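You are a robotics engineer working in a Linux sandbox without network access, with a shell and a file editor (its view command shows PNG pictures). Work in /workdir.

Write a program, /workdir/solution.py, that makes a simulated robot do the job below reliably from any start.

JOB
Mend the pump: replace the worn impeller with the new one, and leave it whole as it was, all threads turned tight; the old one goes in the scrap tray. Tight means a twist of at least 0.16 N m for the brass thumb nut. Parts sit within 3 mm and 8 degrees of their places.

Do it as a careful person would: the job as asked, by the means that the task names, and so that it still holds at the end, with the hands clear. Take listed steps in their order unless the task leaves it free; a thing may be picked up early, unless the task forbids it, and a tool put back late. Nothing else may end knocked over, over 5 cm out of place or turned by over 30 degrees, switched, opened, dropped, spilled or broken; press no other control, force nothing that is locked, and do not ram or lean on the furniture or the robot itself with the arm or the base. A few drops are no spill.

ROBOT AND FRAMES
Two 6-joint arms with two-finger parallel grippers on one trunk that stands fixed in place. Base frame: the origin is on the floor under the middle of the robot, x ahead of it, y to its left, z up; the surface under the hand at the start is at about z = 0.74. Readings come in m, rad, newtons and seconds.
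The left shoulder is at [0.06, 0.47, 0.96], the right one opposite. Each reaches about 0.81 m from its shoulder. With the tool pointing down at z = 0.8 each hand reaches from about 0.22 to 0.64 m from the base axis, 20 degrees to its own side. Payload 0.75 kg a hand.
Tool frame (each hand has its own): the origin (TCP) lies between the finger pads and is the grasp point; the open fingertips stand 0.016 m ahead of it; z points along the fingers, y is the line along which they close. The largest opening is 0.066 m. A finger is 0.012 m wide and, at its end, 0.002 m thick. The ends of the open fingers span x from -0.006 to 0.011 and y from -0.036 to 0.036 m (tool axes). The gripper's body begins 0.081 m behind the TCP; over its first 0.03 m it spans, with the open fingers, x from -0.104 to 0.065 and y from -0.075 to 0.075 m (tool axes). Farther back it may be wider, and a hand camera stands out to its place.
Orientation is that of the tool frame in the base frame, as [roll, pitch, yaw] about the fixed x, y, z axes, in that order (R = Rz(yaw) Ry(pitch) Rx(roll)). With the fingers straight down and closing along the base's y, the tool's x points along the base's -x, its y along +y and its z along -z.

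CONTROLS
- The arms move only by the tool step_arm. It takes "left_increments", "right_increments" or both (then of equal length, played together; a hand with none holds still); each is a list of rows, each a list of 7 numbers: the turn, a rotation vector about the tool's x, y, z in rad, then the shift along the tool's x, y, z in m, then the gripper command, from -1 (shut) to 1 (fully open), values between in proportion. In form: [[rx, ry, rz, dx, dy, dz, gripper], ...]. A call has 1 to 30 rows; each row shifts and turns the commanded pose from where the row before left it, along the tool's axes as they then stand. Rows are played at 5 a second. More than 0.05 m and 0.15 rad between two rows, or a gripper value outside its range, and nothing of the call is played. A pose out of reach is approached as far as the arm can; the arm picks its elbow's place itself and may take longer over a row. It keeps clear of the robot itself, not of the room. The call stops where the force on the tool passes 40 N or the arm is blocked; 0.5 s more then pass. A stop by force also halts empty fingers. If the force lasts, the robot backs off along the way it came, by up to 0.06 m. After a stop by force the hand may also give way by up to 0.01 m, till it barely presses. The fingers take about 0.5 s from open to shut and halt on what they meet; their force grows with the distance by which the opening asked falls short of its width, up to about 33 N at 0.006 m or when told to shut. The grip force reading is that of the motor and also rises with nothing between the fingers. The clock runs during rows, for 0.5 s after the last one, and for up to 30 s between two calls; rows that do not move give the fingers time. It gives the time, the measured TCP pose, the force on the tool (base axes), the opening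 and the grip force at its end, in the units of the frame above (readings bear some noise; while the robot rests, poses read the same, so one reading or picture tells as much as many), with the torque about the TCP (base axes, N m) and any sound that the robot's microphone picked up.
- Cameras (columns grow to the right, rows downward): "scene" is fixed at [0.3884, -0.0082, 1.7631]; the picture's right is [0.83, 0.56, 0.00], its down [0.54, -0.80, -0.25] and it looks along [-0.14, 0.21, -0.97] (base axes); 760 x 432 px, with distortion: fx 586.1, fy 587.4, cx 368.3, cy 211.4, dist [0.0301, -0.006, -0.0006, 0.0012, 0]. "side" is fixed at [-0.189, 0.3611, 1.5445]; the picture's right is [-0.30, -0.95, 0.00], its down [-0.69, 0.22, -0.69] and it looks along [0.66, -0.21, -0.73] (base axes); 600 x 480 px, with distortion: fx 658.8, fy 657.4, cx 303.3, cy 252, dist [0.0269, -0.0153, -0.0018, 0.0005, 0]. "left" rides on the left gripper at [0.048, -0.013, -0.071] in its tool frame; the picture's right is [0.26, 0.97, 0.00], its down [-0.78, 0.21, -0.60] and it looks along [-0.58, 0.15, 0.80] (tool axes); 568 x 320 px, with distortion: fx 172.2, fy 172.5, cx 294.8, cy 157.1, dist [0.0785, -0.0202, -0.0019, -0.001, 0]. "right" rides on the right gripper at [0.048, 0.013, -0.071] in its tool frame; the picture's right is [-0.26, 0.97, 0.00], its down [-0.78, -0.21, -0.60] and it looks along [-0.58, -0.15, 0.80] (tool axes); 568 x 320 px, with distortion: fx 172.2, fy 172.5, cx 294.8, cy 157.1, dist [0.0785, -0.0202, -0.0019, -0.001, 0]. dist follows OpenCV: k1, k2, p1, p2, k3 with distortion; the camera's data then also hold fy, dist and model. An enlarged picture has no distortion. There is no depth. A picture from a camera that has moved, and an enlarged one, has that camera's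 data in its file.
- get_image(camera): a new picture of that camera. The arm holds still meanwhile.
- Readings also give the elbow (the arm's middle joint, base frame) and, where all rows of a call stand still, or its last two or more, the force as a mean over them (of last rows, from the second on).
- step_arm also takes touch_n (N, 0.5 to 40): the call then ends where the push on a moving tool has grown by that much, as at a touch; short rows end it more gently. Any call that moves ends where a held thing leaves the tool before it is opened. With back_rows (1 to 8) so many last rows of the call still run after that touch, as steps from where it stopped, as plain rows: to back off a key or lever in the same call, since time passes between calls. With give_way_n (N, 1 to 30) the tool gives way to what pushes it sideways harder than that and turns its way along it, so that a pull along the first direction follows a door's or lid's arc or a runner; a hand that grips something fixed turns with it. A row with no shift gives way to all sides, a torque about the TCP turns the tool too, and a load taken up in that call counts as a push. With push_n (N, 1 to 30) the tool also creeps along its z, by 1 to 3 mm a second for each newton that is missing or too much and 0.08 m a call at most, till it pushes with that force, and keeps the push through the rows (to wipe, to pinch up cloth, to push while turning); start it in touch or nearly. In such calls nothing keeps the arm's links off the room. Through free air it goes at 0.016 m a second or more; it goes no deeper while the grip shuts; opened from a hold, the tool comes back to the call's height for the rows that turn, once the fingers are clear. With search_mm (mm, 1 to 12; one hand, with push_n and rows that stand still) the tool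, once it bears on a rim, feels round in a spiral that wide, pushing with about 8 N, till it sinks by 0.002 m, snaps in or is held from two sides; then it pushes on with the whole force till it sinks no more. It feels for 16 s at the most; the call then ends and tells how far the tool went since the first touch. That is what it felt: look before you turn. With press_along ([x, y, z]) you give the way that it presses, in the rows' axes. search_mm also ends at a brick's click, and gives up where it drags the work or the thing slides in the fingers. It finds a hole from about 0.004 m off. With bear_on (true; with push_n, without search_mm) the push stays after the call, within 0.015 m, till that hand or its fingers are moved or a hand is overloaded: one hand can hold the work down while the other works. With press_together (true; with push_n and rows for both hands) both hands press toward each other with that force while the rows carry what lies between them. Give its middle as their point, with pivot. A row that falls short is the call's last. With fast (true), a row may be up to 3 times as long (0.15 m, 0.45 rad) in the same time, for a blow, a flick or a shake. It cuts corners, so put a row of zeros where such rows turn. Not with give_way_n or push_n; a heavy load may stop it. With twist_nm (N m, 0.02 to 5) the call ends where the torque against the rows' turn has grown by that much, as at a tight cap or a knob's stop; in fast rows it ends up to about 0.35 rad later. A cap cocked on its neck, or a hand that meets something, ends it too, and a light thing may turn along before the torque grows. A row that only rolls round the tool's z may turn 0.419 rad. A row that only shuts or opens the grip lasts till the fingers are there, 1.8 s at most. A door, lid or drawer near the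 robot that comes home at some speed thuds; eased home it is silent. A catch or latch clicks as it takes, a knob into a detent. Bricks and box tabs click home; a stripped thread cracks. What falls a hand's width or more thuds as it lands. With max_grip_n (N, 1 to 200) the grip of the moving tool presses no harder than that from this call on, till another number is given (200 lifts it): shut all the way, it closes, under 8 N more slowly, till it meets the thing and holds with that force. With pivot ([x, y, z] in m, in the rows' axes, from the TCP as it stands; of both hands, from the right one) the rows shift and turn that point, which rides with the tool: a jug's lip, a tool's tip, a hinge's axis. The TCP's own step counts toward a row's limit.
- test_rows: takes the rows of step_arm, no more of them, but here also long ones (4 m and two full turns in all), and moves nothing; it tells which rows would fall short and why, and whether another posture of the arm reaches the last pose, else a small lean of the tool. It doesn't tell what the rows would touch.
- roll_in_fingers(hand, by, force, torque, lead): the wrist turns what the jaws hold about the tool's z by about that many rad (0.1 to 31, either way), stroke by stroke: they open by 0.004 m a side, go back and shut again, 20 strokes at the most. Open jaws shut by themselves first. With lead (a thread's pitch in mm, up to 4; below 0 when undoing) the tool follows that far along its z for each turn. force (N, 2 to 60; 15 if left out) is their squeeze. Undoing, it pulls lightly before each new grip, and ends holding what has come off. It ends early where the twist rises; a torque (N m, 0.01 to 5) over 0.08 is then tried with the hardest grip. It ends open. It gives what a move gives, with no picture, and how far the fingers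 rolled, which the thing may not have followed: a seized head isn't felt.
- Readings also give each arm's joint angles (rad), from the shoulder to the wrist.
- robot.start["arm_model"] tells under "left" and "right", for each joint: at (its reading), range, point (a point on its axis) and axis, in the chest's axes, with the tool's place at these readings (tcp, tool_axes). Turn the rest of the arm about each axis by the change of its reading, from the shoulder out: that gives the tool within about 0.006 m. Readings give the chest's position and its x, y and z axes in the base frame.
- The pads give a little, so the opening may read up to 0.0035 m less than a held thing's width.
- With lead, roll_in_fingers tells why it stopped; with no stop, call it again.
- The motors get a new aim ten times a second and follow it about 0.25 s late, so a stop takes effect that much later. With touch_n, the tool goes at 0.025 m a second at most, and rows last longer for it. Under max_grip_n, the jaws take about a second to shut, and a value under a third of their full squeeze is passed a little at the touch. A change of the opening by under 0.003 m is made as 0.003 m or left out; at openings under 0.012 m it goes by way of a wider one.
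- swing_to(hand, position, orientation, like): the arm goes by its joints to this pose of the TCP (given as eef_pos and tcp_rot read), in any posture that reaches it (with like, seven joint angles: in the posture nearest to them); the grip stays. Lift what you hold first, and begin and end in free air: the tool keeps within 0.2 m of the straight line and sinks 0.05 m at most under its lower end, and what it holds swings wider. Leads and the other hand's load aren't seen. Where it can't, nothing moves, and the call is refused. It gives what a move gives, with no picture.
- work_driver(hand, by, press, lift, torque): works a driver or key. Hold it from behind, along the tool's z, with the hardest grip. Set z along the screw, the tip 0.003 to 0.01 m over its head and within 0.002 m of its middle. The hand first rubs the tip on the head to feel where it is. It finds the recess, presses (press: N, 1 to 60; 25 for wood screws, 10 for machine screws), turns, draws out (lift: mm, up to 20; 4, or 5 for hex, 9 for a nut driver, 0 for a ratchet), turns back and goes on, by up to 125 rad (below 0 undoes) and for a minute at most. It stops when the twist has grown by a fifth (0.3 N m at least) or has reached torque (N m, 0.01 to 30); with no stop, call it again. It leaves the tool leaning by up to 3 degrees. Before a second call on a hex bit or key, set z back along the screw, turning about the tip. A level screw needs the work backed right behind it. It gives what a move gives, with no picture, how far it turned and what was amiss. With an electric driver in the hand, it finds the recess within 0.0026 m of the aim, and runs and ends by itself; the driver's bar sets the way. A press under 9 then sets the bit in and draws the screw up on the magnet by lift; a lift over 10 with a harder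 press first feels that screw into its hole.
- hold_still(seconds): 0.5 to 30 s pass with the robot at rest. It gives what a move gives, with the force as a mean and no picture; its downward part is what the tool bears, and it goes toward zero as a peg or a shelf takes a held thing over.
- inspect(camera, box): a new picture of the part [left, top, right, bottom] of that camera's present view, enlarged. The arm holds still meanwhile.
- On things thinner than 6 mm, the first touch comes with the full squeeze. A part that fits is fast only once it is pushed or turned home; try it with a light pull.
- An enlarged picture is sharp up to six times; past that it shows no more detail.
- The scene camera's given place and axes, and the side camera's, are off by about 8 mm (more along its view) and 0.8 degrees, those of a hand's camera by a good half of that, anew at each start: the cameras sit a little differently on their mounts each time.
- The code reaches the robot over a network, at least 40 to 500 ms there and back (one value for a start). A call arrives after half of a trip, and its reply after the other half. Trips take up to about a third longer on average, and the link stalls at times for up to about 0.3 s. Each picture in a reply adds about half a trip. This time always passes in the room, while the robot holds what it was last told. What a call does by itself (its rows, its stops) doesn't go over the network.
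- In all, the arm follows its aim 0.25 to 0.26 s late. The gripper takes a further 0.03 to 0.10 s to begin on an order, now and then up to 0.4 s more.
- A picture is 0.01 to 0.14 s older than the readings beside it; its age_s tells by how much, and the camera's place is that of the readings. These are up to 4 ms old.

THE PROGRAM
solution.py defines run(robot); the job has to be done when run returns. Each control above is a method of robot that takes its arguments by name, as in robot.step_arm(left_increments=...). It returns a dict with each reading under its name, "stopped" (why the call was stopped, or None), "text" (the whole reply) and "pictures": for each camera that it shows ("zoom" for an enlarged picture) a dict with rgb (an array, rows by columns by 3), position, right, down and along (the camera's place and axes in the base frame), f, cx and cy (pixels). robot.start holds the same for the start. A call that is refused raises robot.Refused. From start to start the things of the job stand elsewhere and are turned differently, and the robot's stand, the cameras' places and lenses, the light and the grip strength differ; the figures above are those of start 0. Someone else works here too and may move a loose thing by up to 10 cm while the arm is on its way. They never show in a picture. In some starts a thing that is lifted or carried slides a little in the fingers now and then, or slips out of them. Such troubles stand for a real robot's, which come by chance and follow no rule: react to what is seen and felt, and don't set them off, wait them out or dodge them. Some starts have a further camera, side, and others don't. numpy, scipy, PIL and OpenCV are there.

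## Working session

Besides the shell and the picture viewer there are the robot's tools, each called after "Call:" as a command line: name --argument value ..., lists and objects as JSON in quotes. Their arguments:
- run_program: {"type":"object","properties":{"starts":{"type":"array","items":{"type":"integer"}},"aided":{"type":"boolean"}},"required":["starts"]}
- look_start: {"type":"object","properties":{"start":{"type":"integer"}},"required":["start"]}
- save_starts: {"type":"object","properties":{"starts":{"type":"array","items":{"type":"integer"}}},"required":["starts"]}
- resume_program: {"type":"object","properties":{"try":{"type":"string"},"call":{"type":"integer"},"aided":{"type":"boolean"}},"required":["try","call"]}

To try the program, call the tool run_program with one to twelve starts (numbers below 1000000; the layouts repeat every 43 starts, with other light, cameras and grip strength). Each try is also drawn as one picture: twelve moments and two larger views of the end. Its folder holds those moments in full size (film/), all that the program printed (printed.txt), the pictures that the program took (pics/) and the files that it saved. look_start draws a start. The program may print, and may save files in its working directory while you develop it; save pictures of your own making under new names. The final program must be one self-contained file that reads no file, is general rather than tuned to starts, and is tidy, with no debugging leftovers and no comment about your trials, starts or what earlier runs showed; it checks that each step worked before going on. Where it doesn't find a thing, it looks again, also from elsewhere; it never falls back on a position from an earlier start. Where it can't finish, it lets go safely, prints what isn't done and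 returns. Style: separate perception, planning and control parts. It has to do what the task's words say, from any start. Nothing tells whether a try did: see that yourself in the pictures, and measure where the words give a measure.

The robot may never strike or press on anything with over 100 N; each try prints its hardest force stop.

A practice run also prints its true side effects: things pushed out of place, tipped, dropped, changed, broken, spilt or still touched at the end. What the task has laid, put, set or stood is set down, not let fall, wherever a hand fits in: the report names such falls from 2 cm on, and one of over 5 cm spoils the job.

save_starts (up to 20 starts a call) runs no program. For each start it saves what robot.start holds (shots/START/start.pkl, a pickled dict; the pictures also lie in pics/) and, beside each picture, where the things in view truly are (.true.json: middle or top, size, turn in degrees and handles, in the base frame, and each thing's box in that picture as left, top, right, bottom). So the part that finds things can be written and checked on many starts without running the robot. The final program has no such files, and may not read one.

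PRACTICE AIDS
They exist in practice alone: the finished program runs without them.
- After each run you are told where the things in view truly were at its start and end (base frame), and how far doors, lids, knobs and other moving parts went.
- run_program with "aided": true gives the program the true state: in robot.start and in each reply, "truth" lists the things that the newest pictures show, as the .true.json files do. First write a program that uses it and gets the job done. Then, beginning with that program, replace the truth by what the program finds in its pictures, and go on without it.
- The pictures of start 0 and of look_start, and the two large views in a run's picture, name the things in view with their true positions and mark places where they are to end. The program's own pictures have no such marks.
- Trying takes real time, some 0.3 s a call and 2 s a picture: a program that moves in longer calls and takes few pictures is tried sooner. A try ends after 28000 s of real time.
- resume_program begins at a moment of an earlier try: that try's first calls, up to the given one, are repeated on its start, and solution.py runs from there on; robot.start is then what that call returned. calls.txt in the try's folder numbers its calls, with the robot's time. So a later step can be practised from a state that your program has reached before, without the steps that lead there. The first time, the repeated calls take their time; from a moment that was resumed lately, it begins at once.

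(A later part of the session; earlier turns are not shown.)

Call:
run_program --starts '[34,35,36,38,40,44,49,45,47,50,51,52]' --aided true

```text
start 34: the program ran to its end; ended at 3547 s after 1026 calls; force stops 0; side effects: none; picture: runs/030_start34/film.png
truly, at the start (base frame, m): new impeller middle [0.349, 0.167, 0.754], turned 148.0 degrees; black pump cover middle [0.374, 0.0, 0.872], turned -90.0 degrees; brass thumb nut middle [0.431, 0.0, 0.868], turned -90.0 degrees; brass thumb nut middle [0.357, 0.047, 0.868], turned -90.0 degrees; brass thumb nut middle [0.357, -0.047, 0.868], turned -90.0 degrees; worn impeller middle [0.379, 0.0, 0.861], turned -90.0 degrees; pump scrap top [0.389, -0.3, 0.744], turned -90.0 degrees; scrap tray middle [0.389, -0.3, 0.757], turned -90.0 degrees
truly, at the end (base frame, m): new impeller middle [0.349, 0.167, 0.754], turned 148.0 degrees; black pump cover middle [0.497, 0.24, 0.768], turned 25.0 degrees; brass thumb nut middle [0.389, -0.15, 0.756], turned -173.0 degrees; brass thumb nut middle [0.47, 0.163, 0.75], turned -154.0 degrees; brass thumb nut middle [0.308, -0.149, 0.756], turned -130.0 degrees; worn impeller middle [0.379, -0.001, 0.861], turned -90.0 degrees; pump scrap top [0.389, -0.3, 0.744], turned -90.0 degrees; scrap tray middle [0.389, -0.3, 0.757], turned -90.0 degrees
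Stopped, because the cover is not to be found. Not done: take off the cover; lay the worn impeller in the tray; look at the shaft; fit the new impeller; fit the cover; screw on the far nut; screw on the left nut; screw on the right nut.
calls 1026 cpu 1718

start 35: the program ran to its end; ended at 2831 s after 1113 calls; force stops 0; side effects: none; picture: runs/030_start35/film.png
truly, at the start (base frame, m): new impeller middle [0.447, 0.262, 0.754], turned 72.0 degrees; black pump cover middle [0.374, 0.15, 0.872], turned -90.0 degrees; brass thumb nut middle [0.431, 0.15, 0.868], turned -90.0 degrees; brass thumb nut middle [0.357, 0.197, 0.868], turned -90.0 degrees; brass thumb nut middle [0.357, 0.103, 0.868], turned -90.0 degrees; worn impeller middle [0.379, 0.15, 0.861], turned -90.0 degrees; pump scrap top [0.389, -0.15, 0.744], turned -90.0 degrees; scrap tray middle [0.389, -0.15, 0.757], turned -90.0 degrees
truly, at the end (base frame, m): new impeller middle [0.379, 0.15, 0.861], turned 89.0 degrees; black pump cover middle [0.374, 0.15, 0.872], turned -89.0 degrees; brass thumb nut middle [0.431, 0.15, 0.874], turned -93.0 degrees; brass thumb nut middle [0.357, 0.197, 0.874], turned -172.0 degrees; brass thumb nut middle [0.357, 0.103, 0.874], turned -85.0 degrees; worn impeller middle [0.392, -0.144, 0.758], turned -75.0 degrees; pump scrap top [0.389, -0.15, 0.744], turned -90.0 degrees; scrap tray middle [0.389, -0.15, 0.757], turned -90.0 degrees; spa pump leaflet middle [0.71, 0.161, 0.873], turned -91.0 degrees
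The pump is mended, and the worn impeller lies in the scrap tray.
calls 1113 cpu 334

start 36: the program ran to its end; ended at 6765 s after 1599 calls; force stops 0; side effects: none; picture: runs/030_start36/film.png
truly, at the start (base frame, m): new impeller middle [0.55, 0.228, 0.754], turned 173.0 degrees; black pump cover middle [0.424, 0.1, 0.872], turned -90.0 degrees; brass thumb nut middle [0.481, 0.1, 0.868], turned -90.0 degrees; brass thumb nut middle [0.407, 0.147, 0.868], turned -90.0 degrees; brass thumb nut middle [0.407, 0.053, 0.868], turned -90.0 degrees; worn impeller middle [0.429, 0.1, 0.861], turned -90.0 degrees; pump scrap top [0.439, -0.2, 0.744], turned -90.0 degrees; scrap tray middle [0.439, -0.2, 0.757], turned -90.0 degrees
truly, at the end (base frame, m): new impeller middle [0.429, 0.099, 0.861], turned 179.0 degrees; black pump cover middle [0.36, 0.26, 0.768], turned 99.0 degrees; brass thumb nut middle [0.295, 0.091, 0.756], turned 115.0 degrees; brass thumb nut middle [0.3, 0.167, 0.756], turned -127.0 degrees; brass thumb nut middle [0.293, -0.006, 0.756], turned -82.0 degrees; worn impeller middle [0.442, -0.2, 0.758], turned -61.0 degrees; pump scrap top [0.439, -0.2, 0.744], turned -90.0 degrees
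Stopped, because the cover is not where it was. Not done: fit the cover; screw on the far nut; screw on the left nut; screw on the right nut.
calls 1599 cpu 3565

start 38: the program ran to its end; ended at 2957 s after 1448 calls; force stops 0; side effects: pump nut2 was dropped, not set down; pump nut0 was dropped, not set down; pump cover was dropped, not set down; picture: runs/030_start38/film.png
truly, at the start (base frame, m): new impeller middle [0.353, 0.224, 0.754], turned 126.0 degrees; black pump cover middle [0.374, 0.05, 0.872], turned -90.0 degrees; brass thumb nut middle [0.431, 0.05, 0.868], turned -90.0 degrees; brass thumb nut middle [0.357, 0.097, 0.868], turned -90.0 degrees; brass thumb nut middle [0.357, 0.003, 0.868], turned -90.0 degrees; worn impeller middle [0.379, 0.05, 0.861], turned -90.0 degrees; pump scrap top [0.389, -0.25, 0.744], turned -90.0 degrees; scrap tray middle [0.389, -0.25, 0.757], turned -90.0 degrees
truly, at the end (base frame, m): new impeller middle [0.379, 0.049, 0.861], turned 90.0 degrees; black pump cover middle [0.375, 0.049, 0.872], turned -90.0 degrees; brass thumb nut middle [0.431, 0.05, 0.874], turned 69.0 degrees; brass thumb nut middle [0.357, 0.097, 0.874], turned -68.0 degrees; brass thumb nut middle [0.357, 0.003, 0.874], turned 82.0 degrees; worn impeller middle [0.393, -0.246, 0.758], turned -166.0 degrees; pump scrap top [0.389, -0.25, 0.744], turned -90.0 degrees; scrap tray middle [0.389, -0.25, 0.757], turned -90.0 degrees; spa pump leaflet middle [0.689, 0.018, 0.873], turned -96.0 degrees
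The pump is mended, and the worn impeller lies in the scrap tray.
calls 1448 cpu 461

start 40: the program ran to its end; ended at 3014 s after 1197 calls; force stops 0; side effects: none; picture: runs/030_start40/film.png
truly, at the start (base frame, m): new impeller middle [0.315, 0.25, 0.754], turned 71.0 degrees; black pump cover middle [0.374, 0.1, 0.872], turned -90.0 degrees; brass thumb nut middle [0.431, 0.1, 0.868], turned -90.0 degrees; brass thumb nut middle [0.357, 0.147, 0.868], turned -90.0 degrees; brass thumb nut middle [0.357, 0.053, 0.868], turned -90.0 degrees; worn impeller middle [0.379, 0.1, 0.861], turned -90.0 degrees; pump scrap top [0.389, -0.2, 0.744], turned -90.0 degrees; scrap tray middle [0.389, -0.2, 0.757], turned -90.0 degrees; spa pump leaflet middle [0.586, -0.022, 0.873], turned -93.0 degrees
truly, at the end (base frame, m): new impeller middle [0.379, 0.1, 0.861], turned 89.0 degrees; black pump cover middle [0.374, 0.1, 0.872], turned -91.0 degrees; brass thumb nut middle [0.431, 0.1, 0.874], turned -6.0 degrees; brass thumb nut middle [0.357, 0.147, 0.874], turned -66.0 degrees; brass thumb nut middle [0.357, 0.053, 0.874], turned -67.0 degrees; worn impeller middle [0.389, -0.199, 0.758], turned -121.0 degrees; pump scrap top [0.389, -0.2, 0.744], turned -90.0 degrees; spa pump leaflet middle [0.586, -0.022, 0.873], turned -93.0 degrees; scrap tray middle [0.389, -0.2, 0.757], turned -90.0 degrees
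The pump is mended, and the worn impeller lies in the scrap tray.
calls 1197 cpu 926

start 44: the program ran to its end; ended at 2445 s after 804 calls; force stops 0; side effects: none; picture: runs/030_start44/film.png
truly, at the start (base frame, m): new impeller middle [0.533, 0.181, 0.754], turned 74.0 degrees; black pump cover middle [0.374, 0.15, 0.872], turned -90.0 degrees; brass thumb nut middle [0.431, 0.15, 0.868], turned -90.0 degrees; brass thumb nut middle [0.357, 0.197, 0.868], turned -90.0 degrees; brass thumb nut middle [0.357, 0.103, 0.868], turned -90.0 degrees; worn impeller middle [0.379, 0.15, 0.861], turned -90.0 degrees; pump scrap top [0.389, -0.15, 0.744], turned -90.0 degrees; scrap tray middle [0.389, -0.15, 0.757], turned -90.0 degrees
truly, at the end (base frame, m): new impeller middle [0.533, 0.181, 0.754], turned 74.0 degrees; black pump cover middle [0.374, 0.15, 0.872], turned -90.0 degrees; brass thumb nut middle [0.293, 0.299, 0.756], turned -142.0 degrees; brass thumb nut middle [0.56, 0.31, 0.75], turned 38.0 degrees; brass thumb nut middle [0.357, 0.103, 0.869], turned -59.0 degrees; worn impeller middle [0.379, 0.15, 0.861], turned -90.0 degrees; pump scrap top [0.389, -0.15, 0.744], turned -90.0 degrees
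Stopped, because the left nut did not come along. Not done: take off the left nut; take off the right nut; take off the cover; lay the worn impeller in the tray; look at the shaft; fit the new impeller; fit the cover; screw on the far nut; screw on the left nut; screw on the right nut.
calls 804 cpu 732

start 49: the program ran to its end; ended at 6542 s after 2146 calls; force stops 0; side effects: none; picture: runs/030_start49/film.png
truly, at the start (base frame, m): new impeller middle [0.547, 0.23, 0.754], turned 109.0 degrees; black pump cover middle [0.424, 0.1, 0.872], turned -90.0 degrees; brass thumb nut middle [0.481, 0.1, 0.868], turned -90.0 degrees; brass thumb nut middle [0.407, 0.147, 0.868], turned -90.0 degrees; brass thumb nut middle [0.407, 0.053, 0.868], turned -90.0 degrees; worn impeller middle [0.429, 0.1, 0.861], turned -90.0 degrees; pump scrap top [0.439, -0.2, 0.744], turned -90.0 degrees; scrap tray middle [0.439, -0.2, 0.757], turned -90.0 degrees; spa pump leaflet middle [0.726, 0.139, 0.873], turned -89.0 degrees
truly, at the end (base frame, m): new impeller middle [0.595, 0.172, 0.754], turned 17.0 degrees; black pump cover middle [0.403, 0.253, 0.768], turned 87.0 degrees; brass thumb nut middle [0.295, 0.136, 0.756], turned 100.0 degrees; brass thumb nut middle [0.498, 0.234, 0.751], turned 46.0 degrees; brass thumb nut middle [0.294, 0.041, 0.756], turned -50.0 degrees; worn impeller middle [0.441, -0.199, 0.758], turned 119.0 degrees; pump scrap top [0.439, -0.2, 0.744], turned -90.0 degrees
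Stopped, because the fingers missed the new impeller. Not done: fit the new impeller; fit the cover; screw on the far nut; screw on the left nut; screw on the right nut.
calls 2146 cpu 1568

start 45: the program ran to its end; ended at 4219 s after 1768 calls; force stops 1, the hardest at 47 N; side effects: none; picture: runs/030_start45/film.png
truly, at the start (base frame, m): new impeller middle [0.493, -0.055, 0.754], turned 81.0 degrees; black pump cover middle [0.424, 0.1, 0.872], turned -90.0 degrees; brass thumb nut middle [0.481, 0.1, 0.868], turned -90.0 degrees; brass thumb nut middle [0.407, 0.147, 0.868], turned -90.0 degrees; brass thumb nut middle [0.407, 0.053, 0.868], turned -90.0 degrees; pump scrap top [0.439, -0.2, 0.744], turned -90.0 degrees; spa pump leaflet middle [0.623, 0.225, 0.873], turned -87.0 degrees; scrap tray middle [0.439, -0.2, 0.757], turned -90.0 degrees
truly, at the end (base frame, m): new impeller middle [0.429, 0.1, 0.861], turned 89.0 degrees; black pump cover middle [0.423, 0.1, 0.872], turned -90.0 degrees; brass thumb nut middle [0.407, 0.147, 0.874], turned 141.0 degrees; brass thumb nut middle [0.261, -0.033, 0.751], turned 171.0 degrees; brass thumb nut middle [0.407, 0.053, 0.874], turned -143.0 degrees; worn impeller middle [0.442, -0.195, 0.758], turned 29.0 degrees; pump scrap top [0.439, -0.2, 0.744], turned -90.0 degrees; spa pump leaflet middle [0.623, 0.225, 0.873], turned -87.0 degrees; scrap tray middle [0.439, -0.2, 0.757], turned -90.0 degrees
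The pump is mended, and the worn impeller lies in the scrap tray.
calls 1768 cpu 906

start 47: the program ran to its end; ended at 3658 s after 1418 calls; force stops 0; side effects: none; picture: runs/030_start47/film.png
truly, at the start (base frame, m): new impeller middle [0.28, 0.141, 0.754], turned 59.0 degrees; black pump cover middle [0.374, 0.0, 0.872], turned -90.0 degrees; brass thumb nut middle [0.431, 0.0, 0.868], turned -90.0 degrees; brass thumb nut middle [0.357, 0.047, 0.868], turned -90.0 degrees; brass thumb nut middle [0.357, -0.047, 0.868], turned -90.0 degrees; worn impeller middle [0.379, 0.0, 0.861], turned -90.0 degrees; pump scrap top [0.389, -0.3, 0.744], turned -90.0 degrees; scrap tray middle [0.389, -0.3, 0.757], turned -90.0 degrees
truly, at the end (base frame, m): new impeller middle [0.379, 0.0, 0.861], turned 90.0 degrees; black pump cover middle [0.375, -0.001, 0.872], turned -90.0 degrees; brass thumb nut middle [0.357, 0.047, 0.874], turned 143.0 degrees; brass thumb nut middle [0.585, -0.253, 0.75], turned 42.0 degrees; brass thumb nut middle [0.357, -0.047, 0.874], turned -142.0 degrees; worn impeller middle [0.391, -0.298, 0.758], turned -106.0 degrees; pump scrap top [0.389, -0.3, 0.744], turned -90.0 degrees; scrap tray middle [0.389, -0.3, 0.757], turned -90.0 degrees; spa pump leaflet middle [0.704, -0.12, 0.873], turned -93.0 degrees
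The pump is mended, and the worn impeller lies in the scrap tray.
calls 1418 cpu 714

start 50: the program ran to its end; ended at 5723 s after 1966 calls; force stops 0; side effects: none; picture: runs/030_start50/film.png
truly, at the start (base frame, m): new impeller middle [0.43, 0.262, 0.754], turned -102.0 degrees; black pump cover middle [0.374, 0.1, 0.872], turned -90.0 degrees; brass thumb nut middle [0.431, 0.1, 0.868], turned -90.0 degrees; brass thumb nut middle [0.357, 0.147, 0.868], turned -90.0 degrees; brass thumb nut middle [0.357, 0.053, 0.868], turned -90.0 degrees; worn impeller middle [0.379, 0.1, 0.861], turned -90.0 degrees; pump scrap top [0.389, -0.2, 0.744], turned -90.0 degrees; scrap tray middle [0.389, -0.2, 0.757], turned -90.0 degrees
truly, at the end (base frame, m): new impeller middle [0.541, 0.348, 0.757], turned 2.0 degrees; black pump cover middle [0.346, 0.408, 0.768], turned -59.0 degrees; brass thumb nut middle [0.324, 0.249, 0.756], turned -97.0 degrees; brass thumb nut middle [0.559, 0.382, 0.756], turned -37.0 degrees; brass thumb nut middle [0.294, -0.041, 0.756], turned -112.0 degrees; worn impeller middle [0.389, -0.2, 0.758], turned -150.0 degrees; pump scrap top [0.389, -0.2, 0.744], turned -90.0 degrees
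Stopped, because the new impeller is not where it was. Not done: fit the new impeller; fit the cover; screw on the far nut; screw on the left nut; screw on the right nut.
calls 1966 cpu 1430

start 51: the program ran to its end; ended at 2100 s after 689 calls; force stops 0; side effects: none; picture: runs/030_start51/film.png
truly, at the start (base frame, m): new impeller middle [0.523, 0.222, 0.754], turned -151.0 degrees; black pump cover middle [0.374, 0.15, 0.872], turned -90.0 degrees; brass thumb nut middle [0.431, 0.15, 0.868], turned -90.0 degrees; brass thumb nut middle [0.357, 0.197, 0.868], turned -90.0 degrees; brass thumb nut middle [0.357, 0.103, 0.868], turned -90.0 degrees; worn impeller middle [0.379, 0.15, 0.861], turned -90.0 degrees; pump scrap top [0.389, -0.15, 0.744], turned -90.0 degrees; scrap tray middle [0.389, -0.15, 0.757], turned -90.0 degrees
truly, at the end (base frame, m): new impeller middle [0.528, 0.145, 0.754], turned -152.0 degrees; black pump cover middle [0.374, 0.15, 0.872], turned -90.0 degrees; brass thumb nut middle [0.512, 0.451, 0.75], turned -91.0 degrees; brass thumb nut middle [0.357, 0.197, 0.868], turned -85.0 degrees; brass thumb nut middle [0.357, 0.103, 0.868], turned -83.0 degrees; worn impeller middle [0.379, 0.15, 0.861], turned -90.0 degrees; pump scrap top [0.389, -0.15, 0.744], turned -90.0 degrees
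Stopped, because the far nut did not come along. Not done: take off the far nut; take off the left nut; take off the right nut; take off the cover; lay the worn impeller in the tray; look at the shaft; fit the new impeller; fit the cover; screw on the far nut; screw on the left nut; screw on the right nut.
calls 689 cpu 740

start 52: the program ran to its end; ended at 3099 s after 1336 calls; force stops 0; side effects: none; picture: runs/030_start52/film.png
truly, at the start (base frame, m): new impeller middle [0.435, 0.16, 0.754], turned 78.0 degrees; black pump cover middle [0.374, 0.0, 0.872], turned -90.0 degrees; brass thumb nut middle [0.431, 0.0, 0.868], turned -90.0 degrees; brass thumb nut middle [0.357, 0.047, 0.868], turned -90.0 degrees; brass thumb nut middle [0.357, -0.047, 0.868], turned -90.0 degrees; worn impeller middle [0.379, 0.0, 0.861], turned -90.0 degrees; pump scrap top [0.389, -0.3, 0.744], turned -90.0 degrees; scrap tray middle [0.389, -0.3, 0.757], turned -90.0 degrees; spa pump leaflet middle [0.666, -0.011, 0.873], turned -106.0 degrees
truly, at the end (base frame, m): new impeller middle [0.379, 0.0, 0.861], turned -1.0 degrees; black pump cover middle [0.375, 0.0, 0.872], turned -90.0 degrees; brass thumb nut middle [0.431, 0.0, 0.874], turned 38.0 degrees; brass thumb nut middle [0.357, 0.047, 0.874], turned 9.0 degrees; brass thumb nut middle [0.357, -0.047, 0.874], turned 7.0 degrees; worn impeller middle [0.39, -0.3, 0.758], turned -121.0 degrees; pump scrap top [0.389, -0.3, 0.744], turned -90.0 degrees; scrap tray middle [0.389, -0.3, 0.757], turned -90.0 degrees; spa pump leaflet middle [0.666, -0.011, 0.873], turned -106.0 degrees
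The pump is mended, and the worn impeller lies in the scrap tray.
calls 1336 cpu 435
```

```bash
cd /workdir; for s in 34 36 44 49 45 47 50 51; do echo "=== $s"; grep -n "DROP\|STEP\|!!" runs/030_start$s/log.txt | awk '{$1=$1};1' | cut -c1-170 | awk '{k=$0; sub(/^[0-9]+:/,"",k); if(k!=p) print; p=k}' | grep -v "!! \(bring\|pick\|deliver\|take_off\|come_down\|release\|set_down\|put_by\|slide_on\|travel\)" | tail -22; done
```

```text
=== 34
1:STEP 0 look over the table #0
37:STEP 1 calibrate the arms #22
372:STEP 2 choose a place for the cover #79
375:STEP 3 take off the far nut #79
839:STEP 4 take off the left nut #362
1110:STEP 5 take off the right nut #528
1354:STEP 6 take off the cover #667
1395: SOUND DROP cover from [438. 101. 898.] r 107 [([0.497, 0.24, 0.768], 134)]
1778: !! find Impasse the cover is not to be found
=== 36
724:STEP 4 take off the left nut #291
923: SOUND DROP left nut from [308. 182. 788.] r 153 [([0.295, 0.091, 0.756], 0), ([0.3, 0.167, 0.756], 0), ([0.407, 0.053, 0.868], 0)]
981:STEP 5 take off the right nut #433
1268:STEP 6 take off the cover #596
1304: SOUND DROP cover from [454. 188. 903.] r 75 [([0.36, 0.26, 0.768], 134)]
1557:STEP 7 lay the worn impeller in the tray #830
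1597: SOUND DROP worn impeller from [444. 114. 897.] r 1 [([0.429, 0.1, 0.861], 0)]
1598: !! lay_in_tray Mishap dropped
1692:STEP 8 look at the shaft #901
1709:STEP 9 fit the new impeller #906
1758: SOUND DROP new impeller from [543. 218. 847.] r 143 [([0.544, 0.223, 0.754], 0)]
1799: !! locate Mishap the new impeller is not where it was
1927:STEP 10 fit the cover #1016
1937: !! locate Mishap the cover is not where it was
2042: !! locate Mishap the cover is not where it was
2312: !! locate Mishap the cover is not where it was
2383: !! locate Mishap the cover is not where it was
2442: !! locate Mishap the cover is not where it was
2531: !! locate Mishap the cover is not where it was
2580: !! locate Mishap the cover is not where it was
2632: !! locate Mishap the cover is not where it was
2683: !! locate Mishap the cover is not where it was
=== 44
1:STEP 0 look over the table #0
37:STEP 1 calibrate the arms #23
372:STEP 2 choose a place for the cover #82
375:STEP 3 take off the far nut #82
612:STEP 4 take off the left nut #219
825: SOUND DROP left nut from [370. 207. 878.] r 56 [([0.293, 0.299, 0.756], 0), ([0.56, 0.31, 0.75], 78), ([0.357, 0.103, 0.868], 0)]
=== 49
717:STEP 4 take off the left nut #269
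929: SOUND DROP left nut from [352. 127. 884.] r 53 [([0.295, 0.136, 0.756], 0), ([0.407, 0.147, 0.874], 0), ([0.407, 0.053, 0.868], 0)]
1001: !! unscrew Mishap stopped in row 18 (left hand): the held thing left the tool; the commanded pose is now the measured one
1017: !! locate Mishap the left nut is not where it was
1018: !! reach Mishap the left nut is not where it was
1019: !! unscrew Mishap the left nut is not where it was
1083:STEP 5 take off the right nut #486
1365:STEP 6 take off the cover #659
1402: SOUND DROP cover from [409. 211. 893.] r 102 [([0.403, 0.253, 0.768], 134)]
1430:STEP 7 lay the worn impeller in the tray #696
1470: SOUND DROP worn impeller from [411. -48. 864.] r 157 [([0.515, 0.003, 0.757], 138)]
1471: !! lay_in_tray Mishap dropped
1572: !! locate Mishap the worn impeller is not where it was
1681:STEP 8 look at the shaft #825
1698:STEP 9 fit the new impeller #829
1745: SOUND DROP new impeller from [402. 110. 898.] r 0 [([0.595, 0.172, 0.754], 0)]
1956: !! locate Mishap the new impeller is not where it was
2155: !! locate Mishap the new impeller is not where it was
2403: !! locate Mishap the new impeller is not where it was
2871: !! locate Mishap the new impeller is not where it was
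3117: !! locate Mishap the new impeller is not where it was
3356: !! locate Mishap the new impeller is not where it was
=== 45
1:STEP 0 look over the table #0
37:STEP 1 calibrate the arms #22
371:STEP 2 choose a place for the cover #78
374:STEP 3 take off the far nut #78
700:STEP 4 take off the left nut #262
933:STEP 5 take off the right nut #391
1239:STEP 6 take off the cover #576
1277: SOUND DROP cover from [405. 238. 905.] r 145 [([0.402, 0.231, 0.768], 0)]
1305:STEP 7 lay the worn impeller in the tray #613
1347: SOUND DROP worn impeller from [437. 25. 887.] r 70 [([0.406, -0.06, 0.757], 135)]
1348: !! lay_in_tray Mishap dropped
1467: !! locate Mishap the worn impeller is not where it was
1580:STEP 8 look at the shaft #760
1597:STEP 9 fit the new impeller #765
1643: SOUND DROP new impeller from [447. -48. 775.] r 144 [([0.467, -0.048, 0.754], 0)]
1762:STEP 10 fit the cover #858
1800: SOUND DROP cover from [411. 227. 815.] r 134 [([0.392, 0.245, 0.768], 0)]
1911:STEP 11 screw on the far nut #937
2038:STEP 12 screw on the left nut #985
2086: SOUND DROP left nut from [372. 100. 884.] r 59 [([0.481, 0.1, 0.874], 0), ([0.27, -0.05, 0.751], 90), ([0.295, -0.039, 0.756], 0)]
3236:STEP 13 screw on the right nut #1536
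3283: SOUND DROP right nut from [409. 49. 893.] r 51 [([0.407, 0.147, 0.874], 0), ([0.27, -0.05, 0.751], 90), ([0.39, -0.022, 0.756], 180)]
=== 47
1:STEP 0 look over the table #0
37:STEP 1 calibrate the arms #23
372:STEP 2 choose a place for the cover #81
375:STEP 3 take off the far nut #81
800:STEP 4 take off the left nut #337
1015: SOUND DROP left nut from [374. 73. 862.] r 76 [([0.472, 0.165, 0.756], 0), ([0.485, -0.036, 0.75], 78), ([0.357, -0.047, 0.868], 0)]
1212:STEP 5 take off the right nut #557
1452:STEP 6 take off the cover #694
1502: SOUND DROP cover from [408. 121. 907.] r 127 [([0.359, 0.129, 0.768], 134)]
1539:STEP 7 lay the worn impeller in the tray #749
1608:STEP 8 look at the shaft #782
1625:STEP 9 fit the new impeller #787
1678: SOUND DROP new impeller from [265. 138. 865.] r 180 [([0.251, 0.144, 0.754], 0)]
1857:STEP 10 fit the cover #901
1905: SOUND DROP cover from [337. 118. 856.] r 128 [([0.372, 0.121, 0.769], 125)]
2332: !! locate Mishap the cover is not where it was
2501:STEP 11 screw on the far nut #1198
2678:STEP 12 screw on the left nut #1267
2732: SOUND DROP left nut from [484. -36. 874.] r 112 [([0.431, 0.0, 0.874], 0), ([0.585, -0.253, 0.75], 78), ([0.42, -0.134, 0.756], 0)]
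2936:STEP 13 screw on the right nut #1373
=== 50
1:STEP 0 look over the table #0
37:STEP 1 calibrate the arms #23
372:STEP 2 choose a place for the cover #79
375:STEP 3 take off the far nut #79
642:STEP 4 take off the left nut #239
884:STEP 5 take off the right nut #377
1135:STEP 6 take off the cover #520
1199:STEP 7 lay the worn impeller in the tray #551
1242: SOUND DROP worn impeller from [ 394. -201. 818.] r 302 [([0.389, -0.201, 0.758], 0)]
1243: !! lay_in_tray Mishap dropped
1347:STEP 8 look at the shaft #630
1364:STEP 9 fit the new impeller #634
1411: SOUND DROP new impeller from [395. 115. 885.] r 17 [([0.541, 0.348, 0.757], 135)]
1667: !! locate Mishap the new impeller is not where it was
1917: !! locate Mishap the new impeller is not where it was
2367: !! locate Mishap the new impeller is not where it was
3010: !! locate Mishap the new impeller is not where it was
3268: !! locate Mishap the new impeller is not where it was
=== 51
1:STEP 0 look over the table #0
37:STEP 1 calibrate the arms #23
372:STEP 2 choose a place for the cover #83
375:STEP 3 take off the far nut #83
599: SOUND DROP far nut from [416. 172. 888.] r 45 [([0.512, 0.451, 0.75], 78), ([0.357, 0.197, 0.868], 0), ([0.357, 0.103, 0.868], 0)]
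```

```bash
cd /workdir; cat tools/lg.py tools/fits.py; sed -n 1395,1778p runs/030_start34/log.txt | grep -v "^ *fit\|^ *\. " | cut -c1-170 | head -70
```

```text
"""lg.py RUN [from_call [to_call]] [-v] [-d depth]: filtered view of a run's log"""
import sys,re,glob
args=[a for a in sys.argv[1:] if not a.startswith('-')]; v='-v' in sys.argv
depth=[int(a[2:]) for a in sys.argv if a.startswith('-d')]; depth=depth[0] if depth else 99
run=glob.glob('/workdir/runs/*'+args[0])[-1]; lo=int(args[1]) if len(args)>1 else 0; hi=int(args[2]) if len(args)>2 else 10**9
call=0; known={}
for l in open(run+'/log.txt'):
    l=l.rstrip(); s=l.lstrip(); d=len(l)-len(s)
    m=re.search(r'#(\d+)',l)
    if m: call=int(m.group(1))
    if s.startswith('truth'):
        m=re.match(r'truth (.*) \((.*), (.*), (.*)\) (\S+) (\S+)',s); p=[float(m.group(k)) for k in (2,3,4)]+[float(m.group(6)) if m.group(6)!='None' else 0]
        old=known.setdefault(m.group(1),[])
        if any(max(abs(a-b) for a,b in zip(p[:3],q))<0.0075 and abs(p[3]-q[3])<4 for q in old[-6:]) and '-t' not in sys.argv: continue
        old.append(p)
    if s.startswith('Traceback'): break
    if not lo<=call<=hi: continue
    if s.startswith('. ') and not v and 'STOP' not in s: continue
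    if 'swing_open' in s and not v and '!!' not in s: continue
    if d>depth and not (s.startswith('!!') or 'SOUND' in s or 'STOP' in s): continue
    print(l[:175])
"""fits.py RUN cols scale idx.. : draw logged fits to tmp/v.png"""
import sys,glob,pickle,cv2,numpy as np
run=glob.glob('/workdir/runs/*'+sys.argv[1])[-1]; L=pickle.load(open(run+'/log.pkl','rb'))['log']; cols=int(sys.argv[2]); sc=float(sys.argv[3]); ims=[]
for k in sys.argv[4:]:
    raw=k.endswith('r'); e=L[int(k.rstrip('r'))]; im=cv2.imdecode(e['jpg'],1)[:,:,::-1].copy(); im=cv2.resize(im,None,fx=sc,fy=sc,interpolation=cv2.INTER_AREA if sc<1 else cv2.INTER_CUBIC)
    if not raw:
        for p,h in zip(e['px'],e['hit']):
            x,y=(p+.5)*sc-.5; cv2.circle(im,(int(x*16),int(y*16)),12,(0,255,0) if h>.3 else (0,0,255),-1,cv2.LINE_AA,4)
    cv2.putText(im,'%s %s %.2f'%(k,e['tag'],e['support']),(4,14),0,.5,(255,255,0),1); ims.append(im)
H=max(i.shape[0] for i in ims); W=max(i.shape[1] for i in ims); rows=-(-len(ims)//cols); out=np.zeros((rows*H,cols*W,3),np.uint8)
for k,i in enumerate(ims): out[k//cols*H:k//cols*H+i.shape[0],k%cols*W:k%cols*W+i.shape[1]]=i
cv2.imwrite('/workdir/tmp/v.png',out)
   SOUND DROP cover from [438. 101. 898.] r 107 [([0.497, 0.24, 0.768], 134)]
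   !! set_down Mishap dropped
  !! deliver Mishap dropped
 !! bring Mishap dropped
> back_off  #690
> find  cover #693
 > stow  #693
  > travel  left [276.7 508.2 1060.0 y10 t180.0] 0.02 #693
 > seek scene  cover [0.438 0.1   0.74 ] 0.15 #695
 < seek None 67s
 > stow  #702
 > seek side  cover [0.438 0.1   0.74 ] 0.15 #702
 < seek None 62s
 > stow  #709
 > seek scene  cover [0.387 0.008 0.844] 0.07 #709
 < seek None 49s
 > stow  #716
 > seek side  cover [0.387 0.008 0.844] 0.07 #716
 < seek None 54s
 > travel  left [413.5 191.9 877.3 y-75 t162.0] 0.025 #723
 > seek left  cover [0.438 0.1   0.74 ] 0.15 #726
 < seek None 44s
 > travel  left [265.5 0.4 891.8 y30 t144.0] 0.025 #733
 > seek left  cover [0.438 0.1   0.74 ] 0.15 #736
 < seek None 39s
 > travel  right [378.7 -2.9 911.7 y60 t162.0] 0.025 #743
  > stow  #743
   > travel  left [276.7 508.2 1060.0 y10 t180.0] 0.02 #743
 > seek right  cover [0.438 0.1   0.74 ] 0.15 #750
 < seek None 36s
 > travel  right [381.0 -113.1 858.8 y75 t135.0] 0.025 #757
 > seek right  cover [0.438 0.1   0.74 ] 0.15 #759
 < seek None 34s
 > travel  right [350.6 -55.2 994.5 y60 t171.0] 0.025 #766
 > seek right  cover [0.387 0.008 0.844] 0.07 #768
 < seek None 45s
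 > travel  right [256.9 -122.4 943.0 y45 t135.0] 0.025 #775
 > seek right  cover [0.387 0.008 0.844] 0.07 #777
 < seek None 48s
 > travel  left [350.6 70.3 994.5 y-60 t171.0] 0.025 #784
  > stow  #784
   > travel  right [276.7 -508.2 1060.0 y-10 t180.0] 0.02 #784
 > seek left  cover [0.387 0.008 0.844] 0.07 #789
 < seek None 47s
 > travel  left [256.9 137.6 943.0 y-45 t135.0] 0.025 #796
 > seek left  cover [0.387 0.008 0.844] 0.07 #798
 < seek None 47s
 > stow  #805
  > travel  left [276.7 508.2 1060.0 y10 t180.0] 0.02 #805
 > seek scene  cover [0.688 0.1   0.74 ] 0.15 #808
 < seek None 35s
 > stow  #815
 > seek side  cover [0.688 0.1   0.74 ] 0.15 #815
 < seek None 34s
 > stow  #822
 > seek scene  cover [0.563 0.317 0.74 ] 0.15 #822
 < seek None 47s
 > stow  #829
 > seek side  cover [0.563 0.317 0.74 ] 0.15 #829
 < seek None 54s
 > stow  #836
 > seek scene  cover [0.313 0.317 0.74 ] 0.15 #836
 < seek None 49s
 > stow  #843
 > seek side  cover [0.313 0.317 0.74 ] 0.15 #843
 < seek None 52s
 > stow  #850
 > seek scene  cover [0.188 0.1   0.74 ] 0.15 #850
 < seek None 49s
 > stow  #857
```

```bash
cd /workdir; sed -n 825,2000p runs/030_start44/log.txt | grep -v "^ *fit\|travel" | cut -c1-170 | head -120
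```

```text
    SOUND DROP left nut from [370. 207. 878.] r 56 [([0.293, 0.299, 0.756], 0), ([0.56, 0.31, 0.75], 78), ([0.357, 0.103, 0.868], 0)]
    !! set_down Mishap dropped
   !! deliver Mishap dropped
  !! bring Mishap dropped
 !! take_off Mishap dropped
> back_off  #353
 . l #354 n2 [372.9 203.5 916.2 y-54 t179.3] s0.444 F [ 2 -2  1] Tt 0.01 w 0.0 
 . l #355 n2 [372.8 203.6 916.1 y-54 t179.3] s0.444 F [ 5 -4  1] Tt -0.02 w 32.9 
 . l #356 n6 [372.5 203.9 946.3 y-54 t179.3] s0.455 F [-1  1 -7] Tt -0.03 w 32.9 
> find  left nut #356
  . l #357 n19 [323.7 199.1 946.5 y0 t179.8] s0.426 F [ 1 -1  5] Tt -0.01 w 32.9 
 . l #358 n2 [323.6 199.1 946.1 y0 t179.7] s0.426 F [-1  0 -2] Tt 0.04 w 65.9 
  > stow  #359
    . l #361 n40 [275.9 508.7 1062.4 y10 t179.4] s0.375 F [9 0 2] Tt -0.00 w 65.9 
  . r #364 n70 [305.6 126.9 939.3 y60 t144.2] s0.552 F [ -7 -16  -1] Tt -0.05 w 65.9 
 > stow  #365
   . r #368 n70 [274.9 -507.1 1064.2 y-10 t178.6] s0.380 F [ 9 -1  4] Tt 0.03 w 65.9 
 > seek scene  left nut [0.37  0.207 0.74 ] 0.15 #368
 < seek None 38s
 > stow  #375
 > seek side  left nut [0.37  0.207 0.74 ] 0.15 #375
 < seek None 32s
 > stow  #382
 > seek scene  left nut [0.367 0.151 0.844] 0.07 #382
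 < seek 0.75 [341.5 99.8 874.5 y-0 t0.1] 23s
 > second_look  left nut [341.5 99.8 874.5 y-0 t0.0] #389
   . l #391 n49 [343.4 128.7 989.5 y-90 t179.8] s0.503 F [-8 11 -5] Tt 0.03 w 65.9 
 < second_look 0.78 [344.8 104.4 853.0 y-8 t0.2] 
< find None 96s
> take_off  left nut #392
 > bring  left nut True #392
  > carry  left nut True #392
  < carry Carry(6.079 left [-0.0 -3.5 37.8 y-90 t180.0] 0.0216 False [503.4 302.6 740.0 y0 t0.0]) 
  > pick  left nut Carry(6.079 left [-0.0 -3.5 37.8 y-90 t180.0] 0.0216 False [503.4 302.6 740.0 y0 t0.0]) #392
   . l #393 n2 [343.6 128.0 989.8 y-90 t179.8] s0.504 F [-1  3  2] Tt 0.03 w 32.9 
    . l #394 n8 [344.0 100.7 934.7 y-98 t179.9] s0.502 F [ 1 -1  4] Tt 0.03 w 32.9 
   > locate  left left nut 0.018 3.142 #394
   > come_down  left left nut [-0.0 -3.5 37.8 y-90 t180.0] #395
    . l #396 n4 [345.7 101.6 908.9 y-98 t179.8] s0.494 F [ 1 -2  4] Tt 0.05 w 32.9 
    . l #397 n2 [346.1 101.7 908.8 y-98 t179.7] s0.494 F [ 3 -5  0] Tt -0.01 w 32.9 
    . l #398 n6 [344.5 99.9 892.2 y-98 t179.8] s0.490 F [ 2 -2  4] Tt -0.02 w 32.9 
    . l #399 n3 [345.4 101.4 888.3 y-98 t179.3] s0.487 F [-1  3  2] Tt -0.01 w 32.9 
    . l #400 n3 [343.3 101.1 892.2 y-98 t179.8] s0.487 F [ 7 -8 -4] Tt -0.02 w 32.9 
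    . l #401 n3 [343.7 101.2 891.7 y-98 t179.6] s0.487 F [-4  5  2] Tt 0.04 w 32.9 
    . l #402 n3 [344.4 101.3 889.0 y-98 t179.6] s0.487 F [-9 10  1] Tt 0.01 w 32.9 
    . l #403 n3 [345.6 99.5 890.6 y-98 t179.5] s0.489 F [-8 11 -1] Tt 0.05 w 32.9 
    . l #404 n3 [345.4 99.9 890.7 y-98 t179.6] s0.489 F [-6  7  0] Tt 0.03 w 32.9 
    . l #405 n3 [345.0 100.2 890.8 y-98 t179.5] s0.490 F [-6  8 -1] Tt 0.02 w 32.9 
    . l #406 n2 [345.0 101.1 890.7 y-98 t179.2] s0.490 F [-1  3 -1] Tt -0.03 w 32.9 
    > locate  left left nut #406
   . l #408 n2 [344.9 100.9 890.8 y-98 t179.3] s0.489 F [-3  3 -1] Tt -0.04 w 22.6 
   truth brass thumb nu (0.357, 0.103, 0.869) -77.0 0
   . l #409 n6 [345.0 102.6 896.0 y-98 t178.5] s0.493 F [ -2   3 -20] Tt -0.02 w 21.5 
   truth brass thumb nu (0.357, 0.103, 0.869) -75.0 0
   . l #410 n6 [345.1 100.5 931.4 y-98 t179.5] s0.500 F [ 5 -7  3] Tt -0.03 w 0.0 STOP stopped in row 5 (left hand): the held thing left the tool; the commanded pose is n
   !! pick Mishap the left nut left the fingers
  !! bring Mishap the left nut left the fingers
 !! take_off Mishap the left nut left the fingers
> back_off  #410
 truth brass thumb nu (0.56, 0.31, 0.75) 38.0 78
 . l #411 n2 [345.1 100.6 931.2 y-98 t179.5] s0.500 F [ 4 -6  3] Tt -0.03 w 0.0 
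 truth brass thumb nu (0.293, 0.299, 0.756) -142.0 0
 . l #412 n2 [344.6 102.0 931.4 y-98 t179.4] s0.500 F [-6  8 -4] Tt -0.00 w 32.9 
 . l #413 n6 [344.1 102.5 959.3 y-98 t179.1] s0.511 F [-1  0 -8] Tt -0.04 w 32.9 
> find  left nut #413
  . l #414 n29 [324.3 199.2 944.8 y0 t179.6] s0.426 F [-1 -1  4] Tt -0.00 w 32.9 
 . l #415 n2 [324.3 199.3 944.7 y0 t179.6] s0.426 F [-2  1 -2] Tt 0.04 w 65.9 
  > stow  #416
    . l #418 n40 [275.3 506.9 1063.3 y10 t179.3] s0.375 F [8 1 2] Tt 0.03 w 65.9 
  . r #421 n77 [262.3 113.1 934.7 y45 t135.7] s0.511 F [1 3 5] Tt -0.04 w 65.9 
 > stow  #422
   . r #425 n74 [275.5 -507.8 1062.1 y-10 t178.9] s0.379 F [9 0 4] Tt 0.01 w 65.9 
 > seek scene  left nut [0.346 0.104 0.74 ] 0.15 #425
 < seek None 40s
 > stow  #432
 > seek side  left nut [0.346 0.104 0.74 ] 0.15 #432
 < seek None 34s
 > stow  #439
 > seek scene  left nut [0.367 0.151 0.844] 0.07 #439
 < seek 0.76 [341.6 99.7 874.9 y-15 t0.1] 24s
 > second_look  left nut [341.6 99.7 874.9 y-15 t0.0] #446
   . l #448 n50 [315.7 109.2 987.9 y-15 t179.5] s0.502 F [-8 11 -3] Tt -0.03 w 65.9 
 < second_look 0.79 [344.0 103.7 853.8 y-15 t0.1] 
< find None 101s
> take_off  left nut #449
 > bring  left nut True #449
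  > carry  left nut True #449
  < carry Carry(6.139 left [2.5 0.7 38.5 y15 t175.0] 0.0216 False [503.4 302.6 740.0 y30 t0.0]) 
  > pick  left nut Carry(6.139 left [2.5 0.7 38.5 y15 t175.0] 0.0216 False [503.4 302.6 740.0 y30 t0.0]) #449
   . l #450 n2 [315.2 107.2 988.4 y-15 t179.5] s0.503 F [-7 11 -4] Tt -0.01 w 32.9 
    . l #451 n9 [346.2 102.5 937.1 y-1 t175.3] s0.492 F [ 0 -2  5] Tt 0.01 w 32.9 
   > locate  left left nut 0.018 3.142 #451
   > come_down  left left nut [2.5 0.7 38.5 y15 t175.0] #452
    . l #453 n4 [347.2 103.2 907.6 y-0 t174.9] s0.482 F [ 1 -4  4] Tt 0.03 w 32.9 
    . l #454 n2 [346.8 104.2 907.8 y-0 t175.1] s0.482 F [ 2 -2 -1] Tt -0.02 w 32.9 
    . l #455 n6 [348.3 102.7 891.5 y-0 t174.8] s0.478 F [ 3 -3  5] Tt 0.01 w 32.9 
    . l #456 n3 [346.9 103.6 890.0 y0 t175.0] s0.477 F [0 0 2] Tt -0.01 w 32.9 
    . l #457 n3 [346.6 103.5 891.3 y-0 t175.2] s0.477 F [ 5 -6 -4] Tt 0.08 w 32.9 
    . l #458 n2 [346.4 104.4 892.1 y-0 t175.1] s0.477 F [-4  7 -4] Tt 0.04 w 32.9 
    > locate  left left nut #458
   . l #460 n2 [346.5 103.4 892.5 y-0 t175.0] s0.477 F [ 1 -2  1] Tt -0.04 w 22.2 
   truth brass thumb nu (0.357, 0.103, 0.869) -67.0 0
   . l #461 n6 [345.8 103.7 895.8 y0 t175.3] s0.479 F [  0  -1 -24] Tt -0.03 w 21.5 
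   !! pick Mishap the left nut did not come along
  !! bring Mishap the left nut did not come along
 !! take_off Mishap the left nut did not come along
> back_off  #461
 . l #462 n2 [346.0 103.5 895.7 y0 t175.2] s0.479 F [ 6 -7  0] Tt 0.00 w 21.5 
 . l #463 n2 [345.4 103.4 895.8 y0 t175.4] s0.479 F [-1  2 -2] Tt -0.05 w 32.6 
 . l #464 n6 [345.1 104.3 926.5 y0 t175.2] s0.488 F [ 0  0 -7] Tt 0.03 w 32.6 
> find  left nut #464
  . l #465 n30 [322.3 219.7 947.9 y-45 t170.4] s0.381 F [ 8 -9  1] Tt -0.03 w 32.6 
 . l #466 n2 [322.1 219.9 948.3 y-45 t170.3] s0.381 F [ 9 -8  0] Tt 0.01 w 65.9 
  > stow  #467
    . l #469 n33 [274.5 508.5 1062.0 y10 t179.2] s0.373 F [10  0  3] Tt 0.01 w 65.9 
  . r #472 n70 [306.4 125.2 933.7 y60 t145.0] s0.552 F [ -6 -18   0] Tt -0.00 w 65.9 
 > stow  #473
   . r #476 n70 [274.8 -507.3 1062.6 y-10 t178.5] s0.379 F [8 0 3] Tt 0.00 w 65.9 
 > seek scene  left nut [0.344 0.104 0.74 ] 0.15 #476
 < seek None 32s
```

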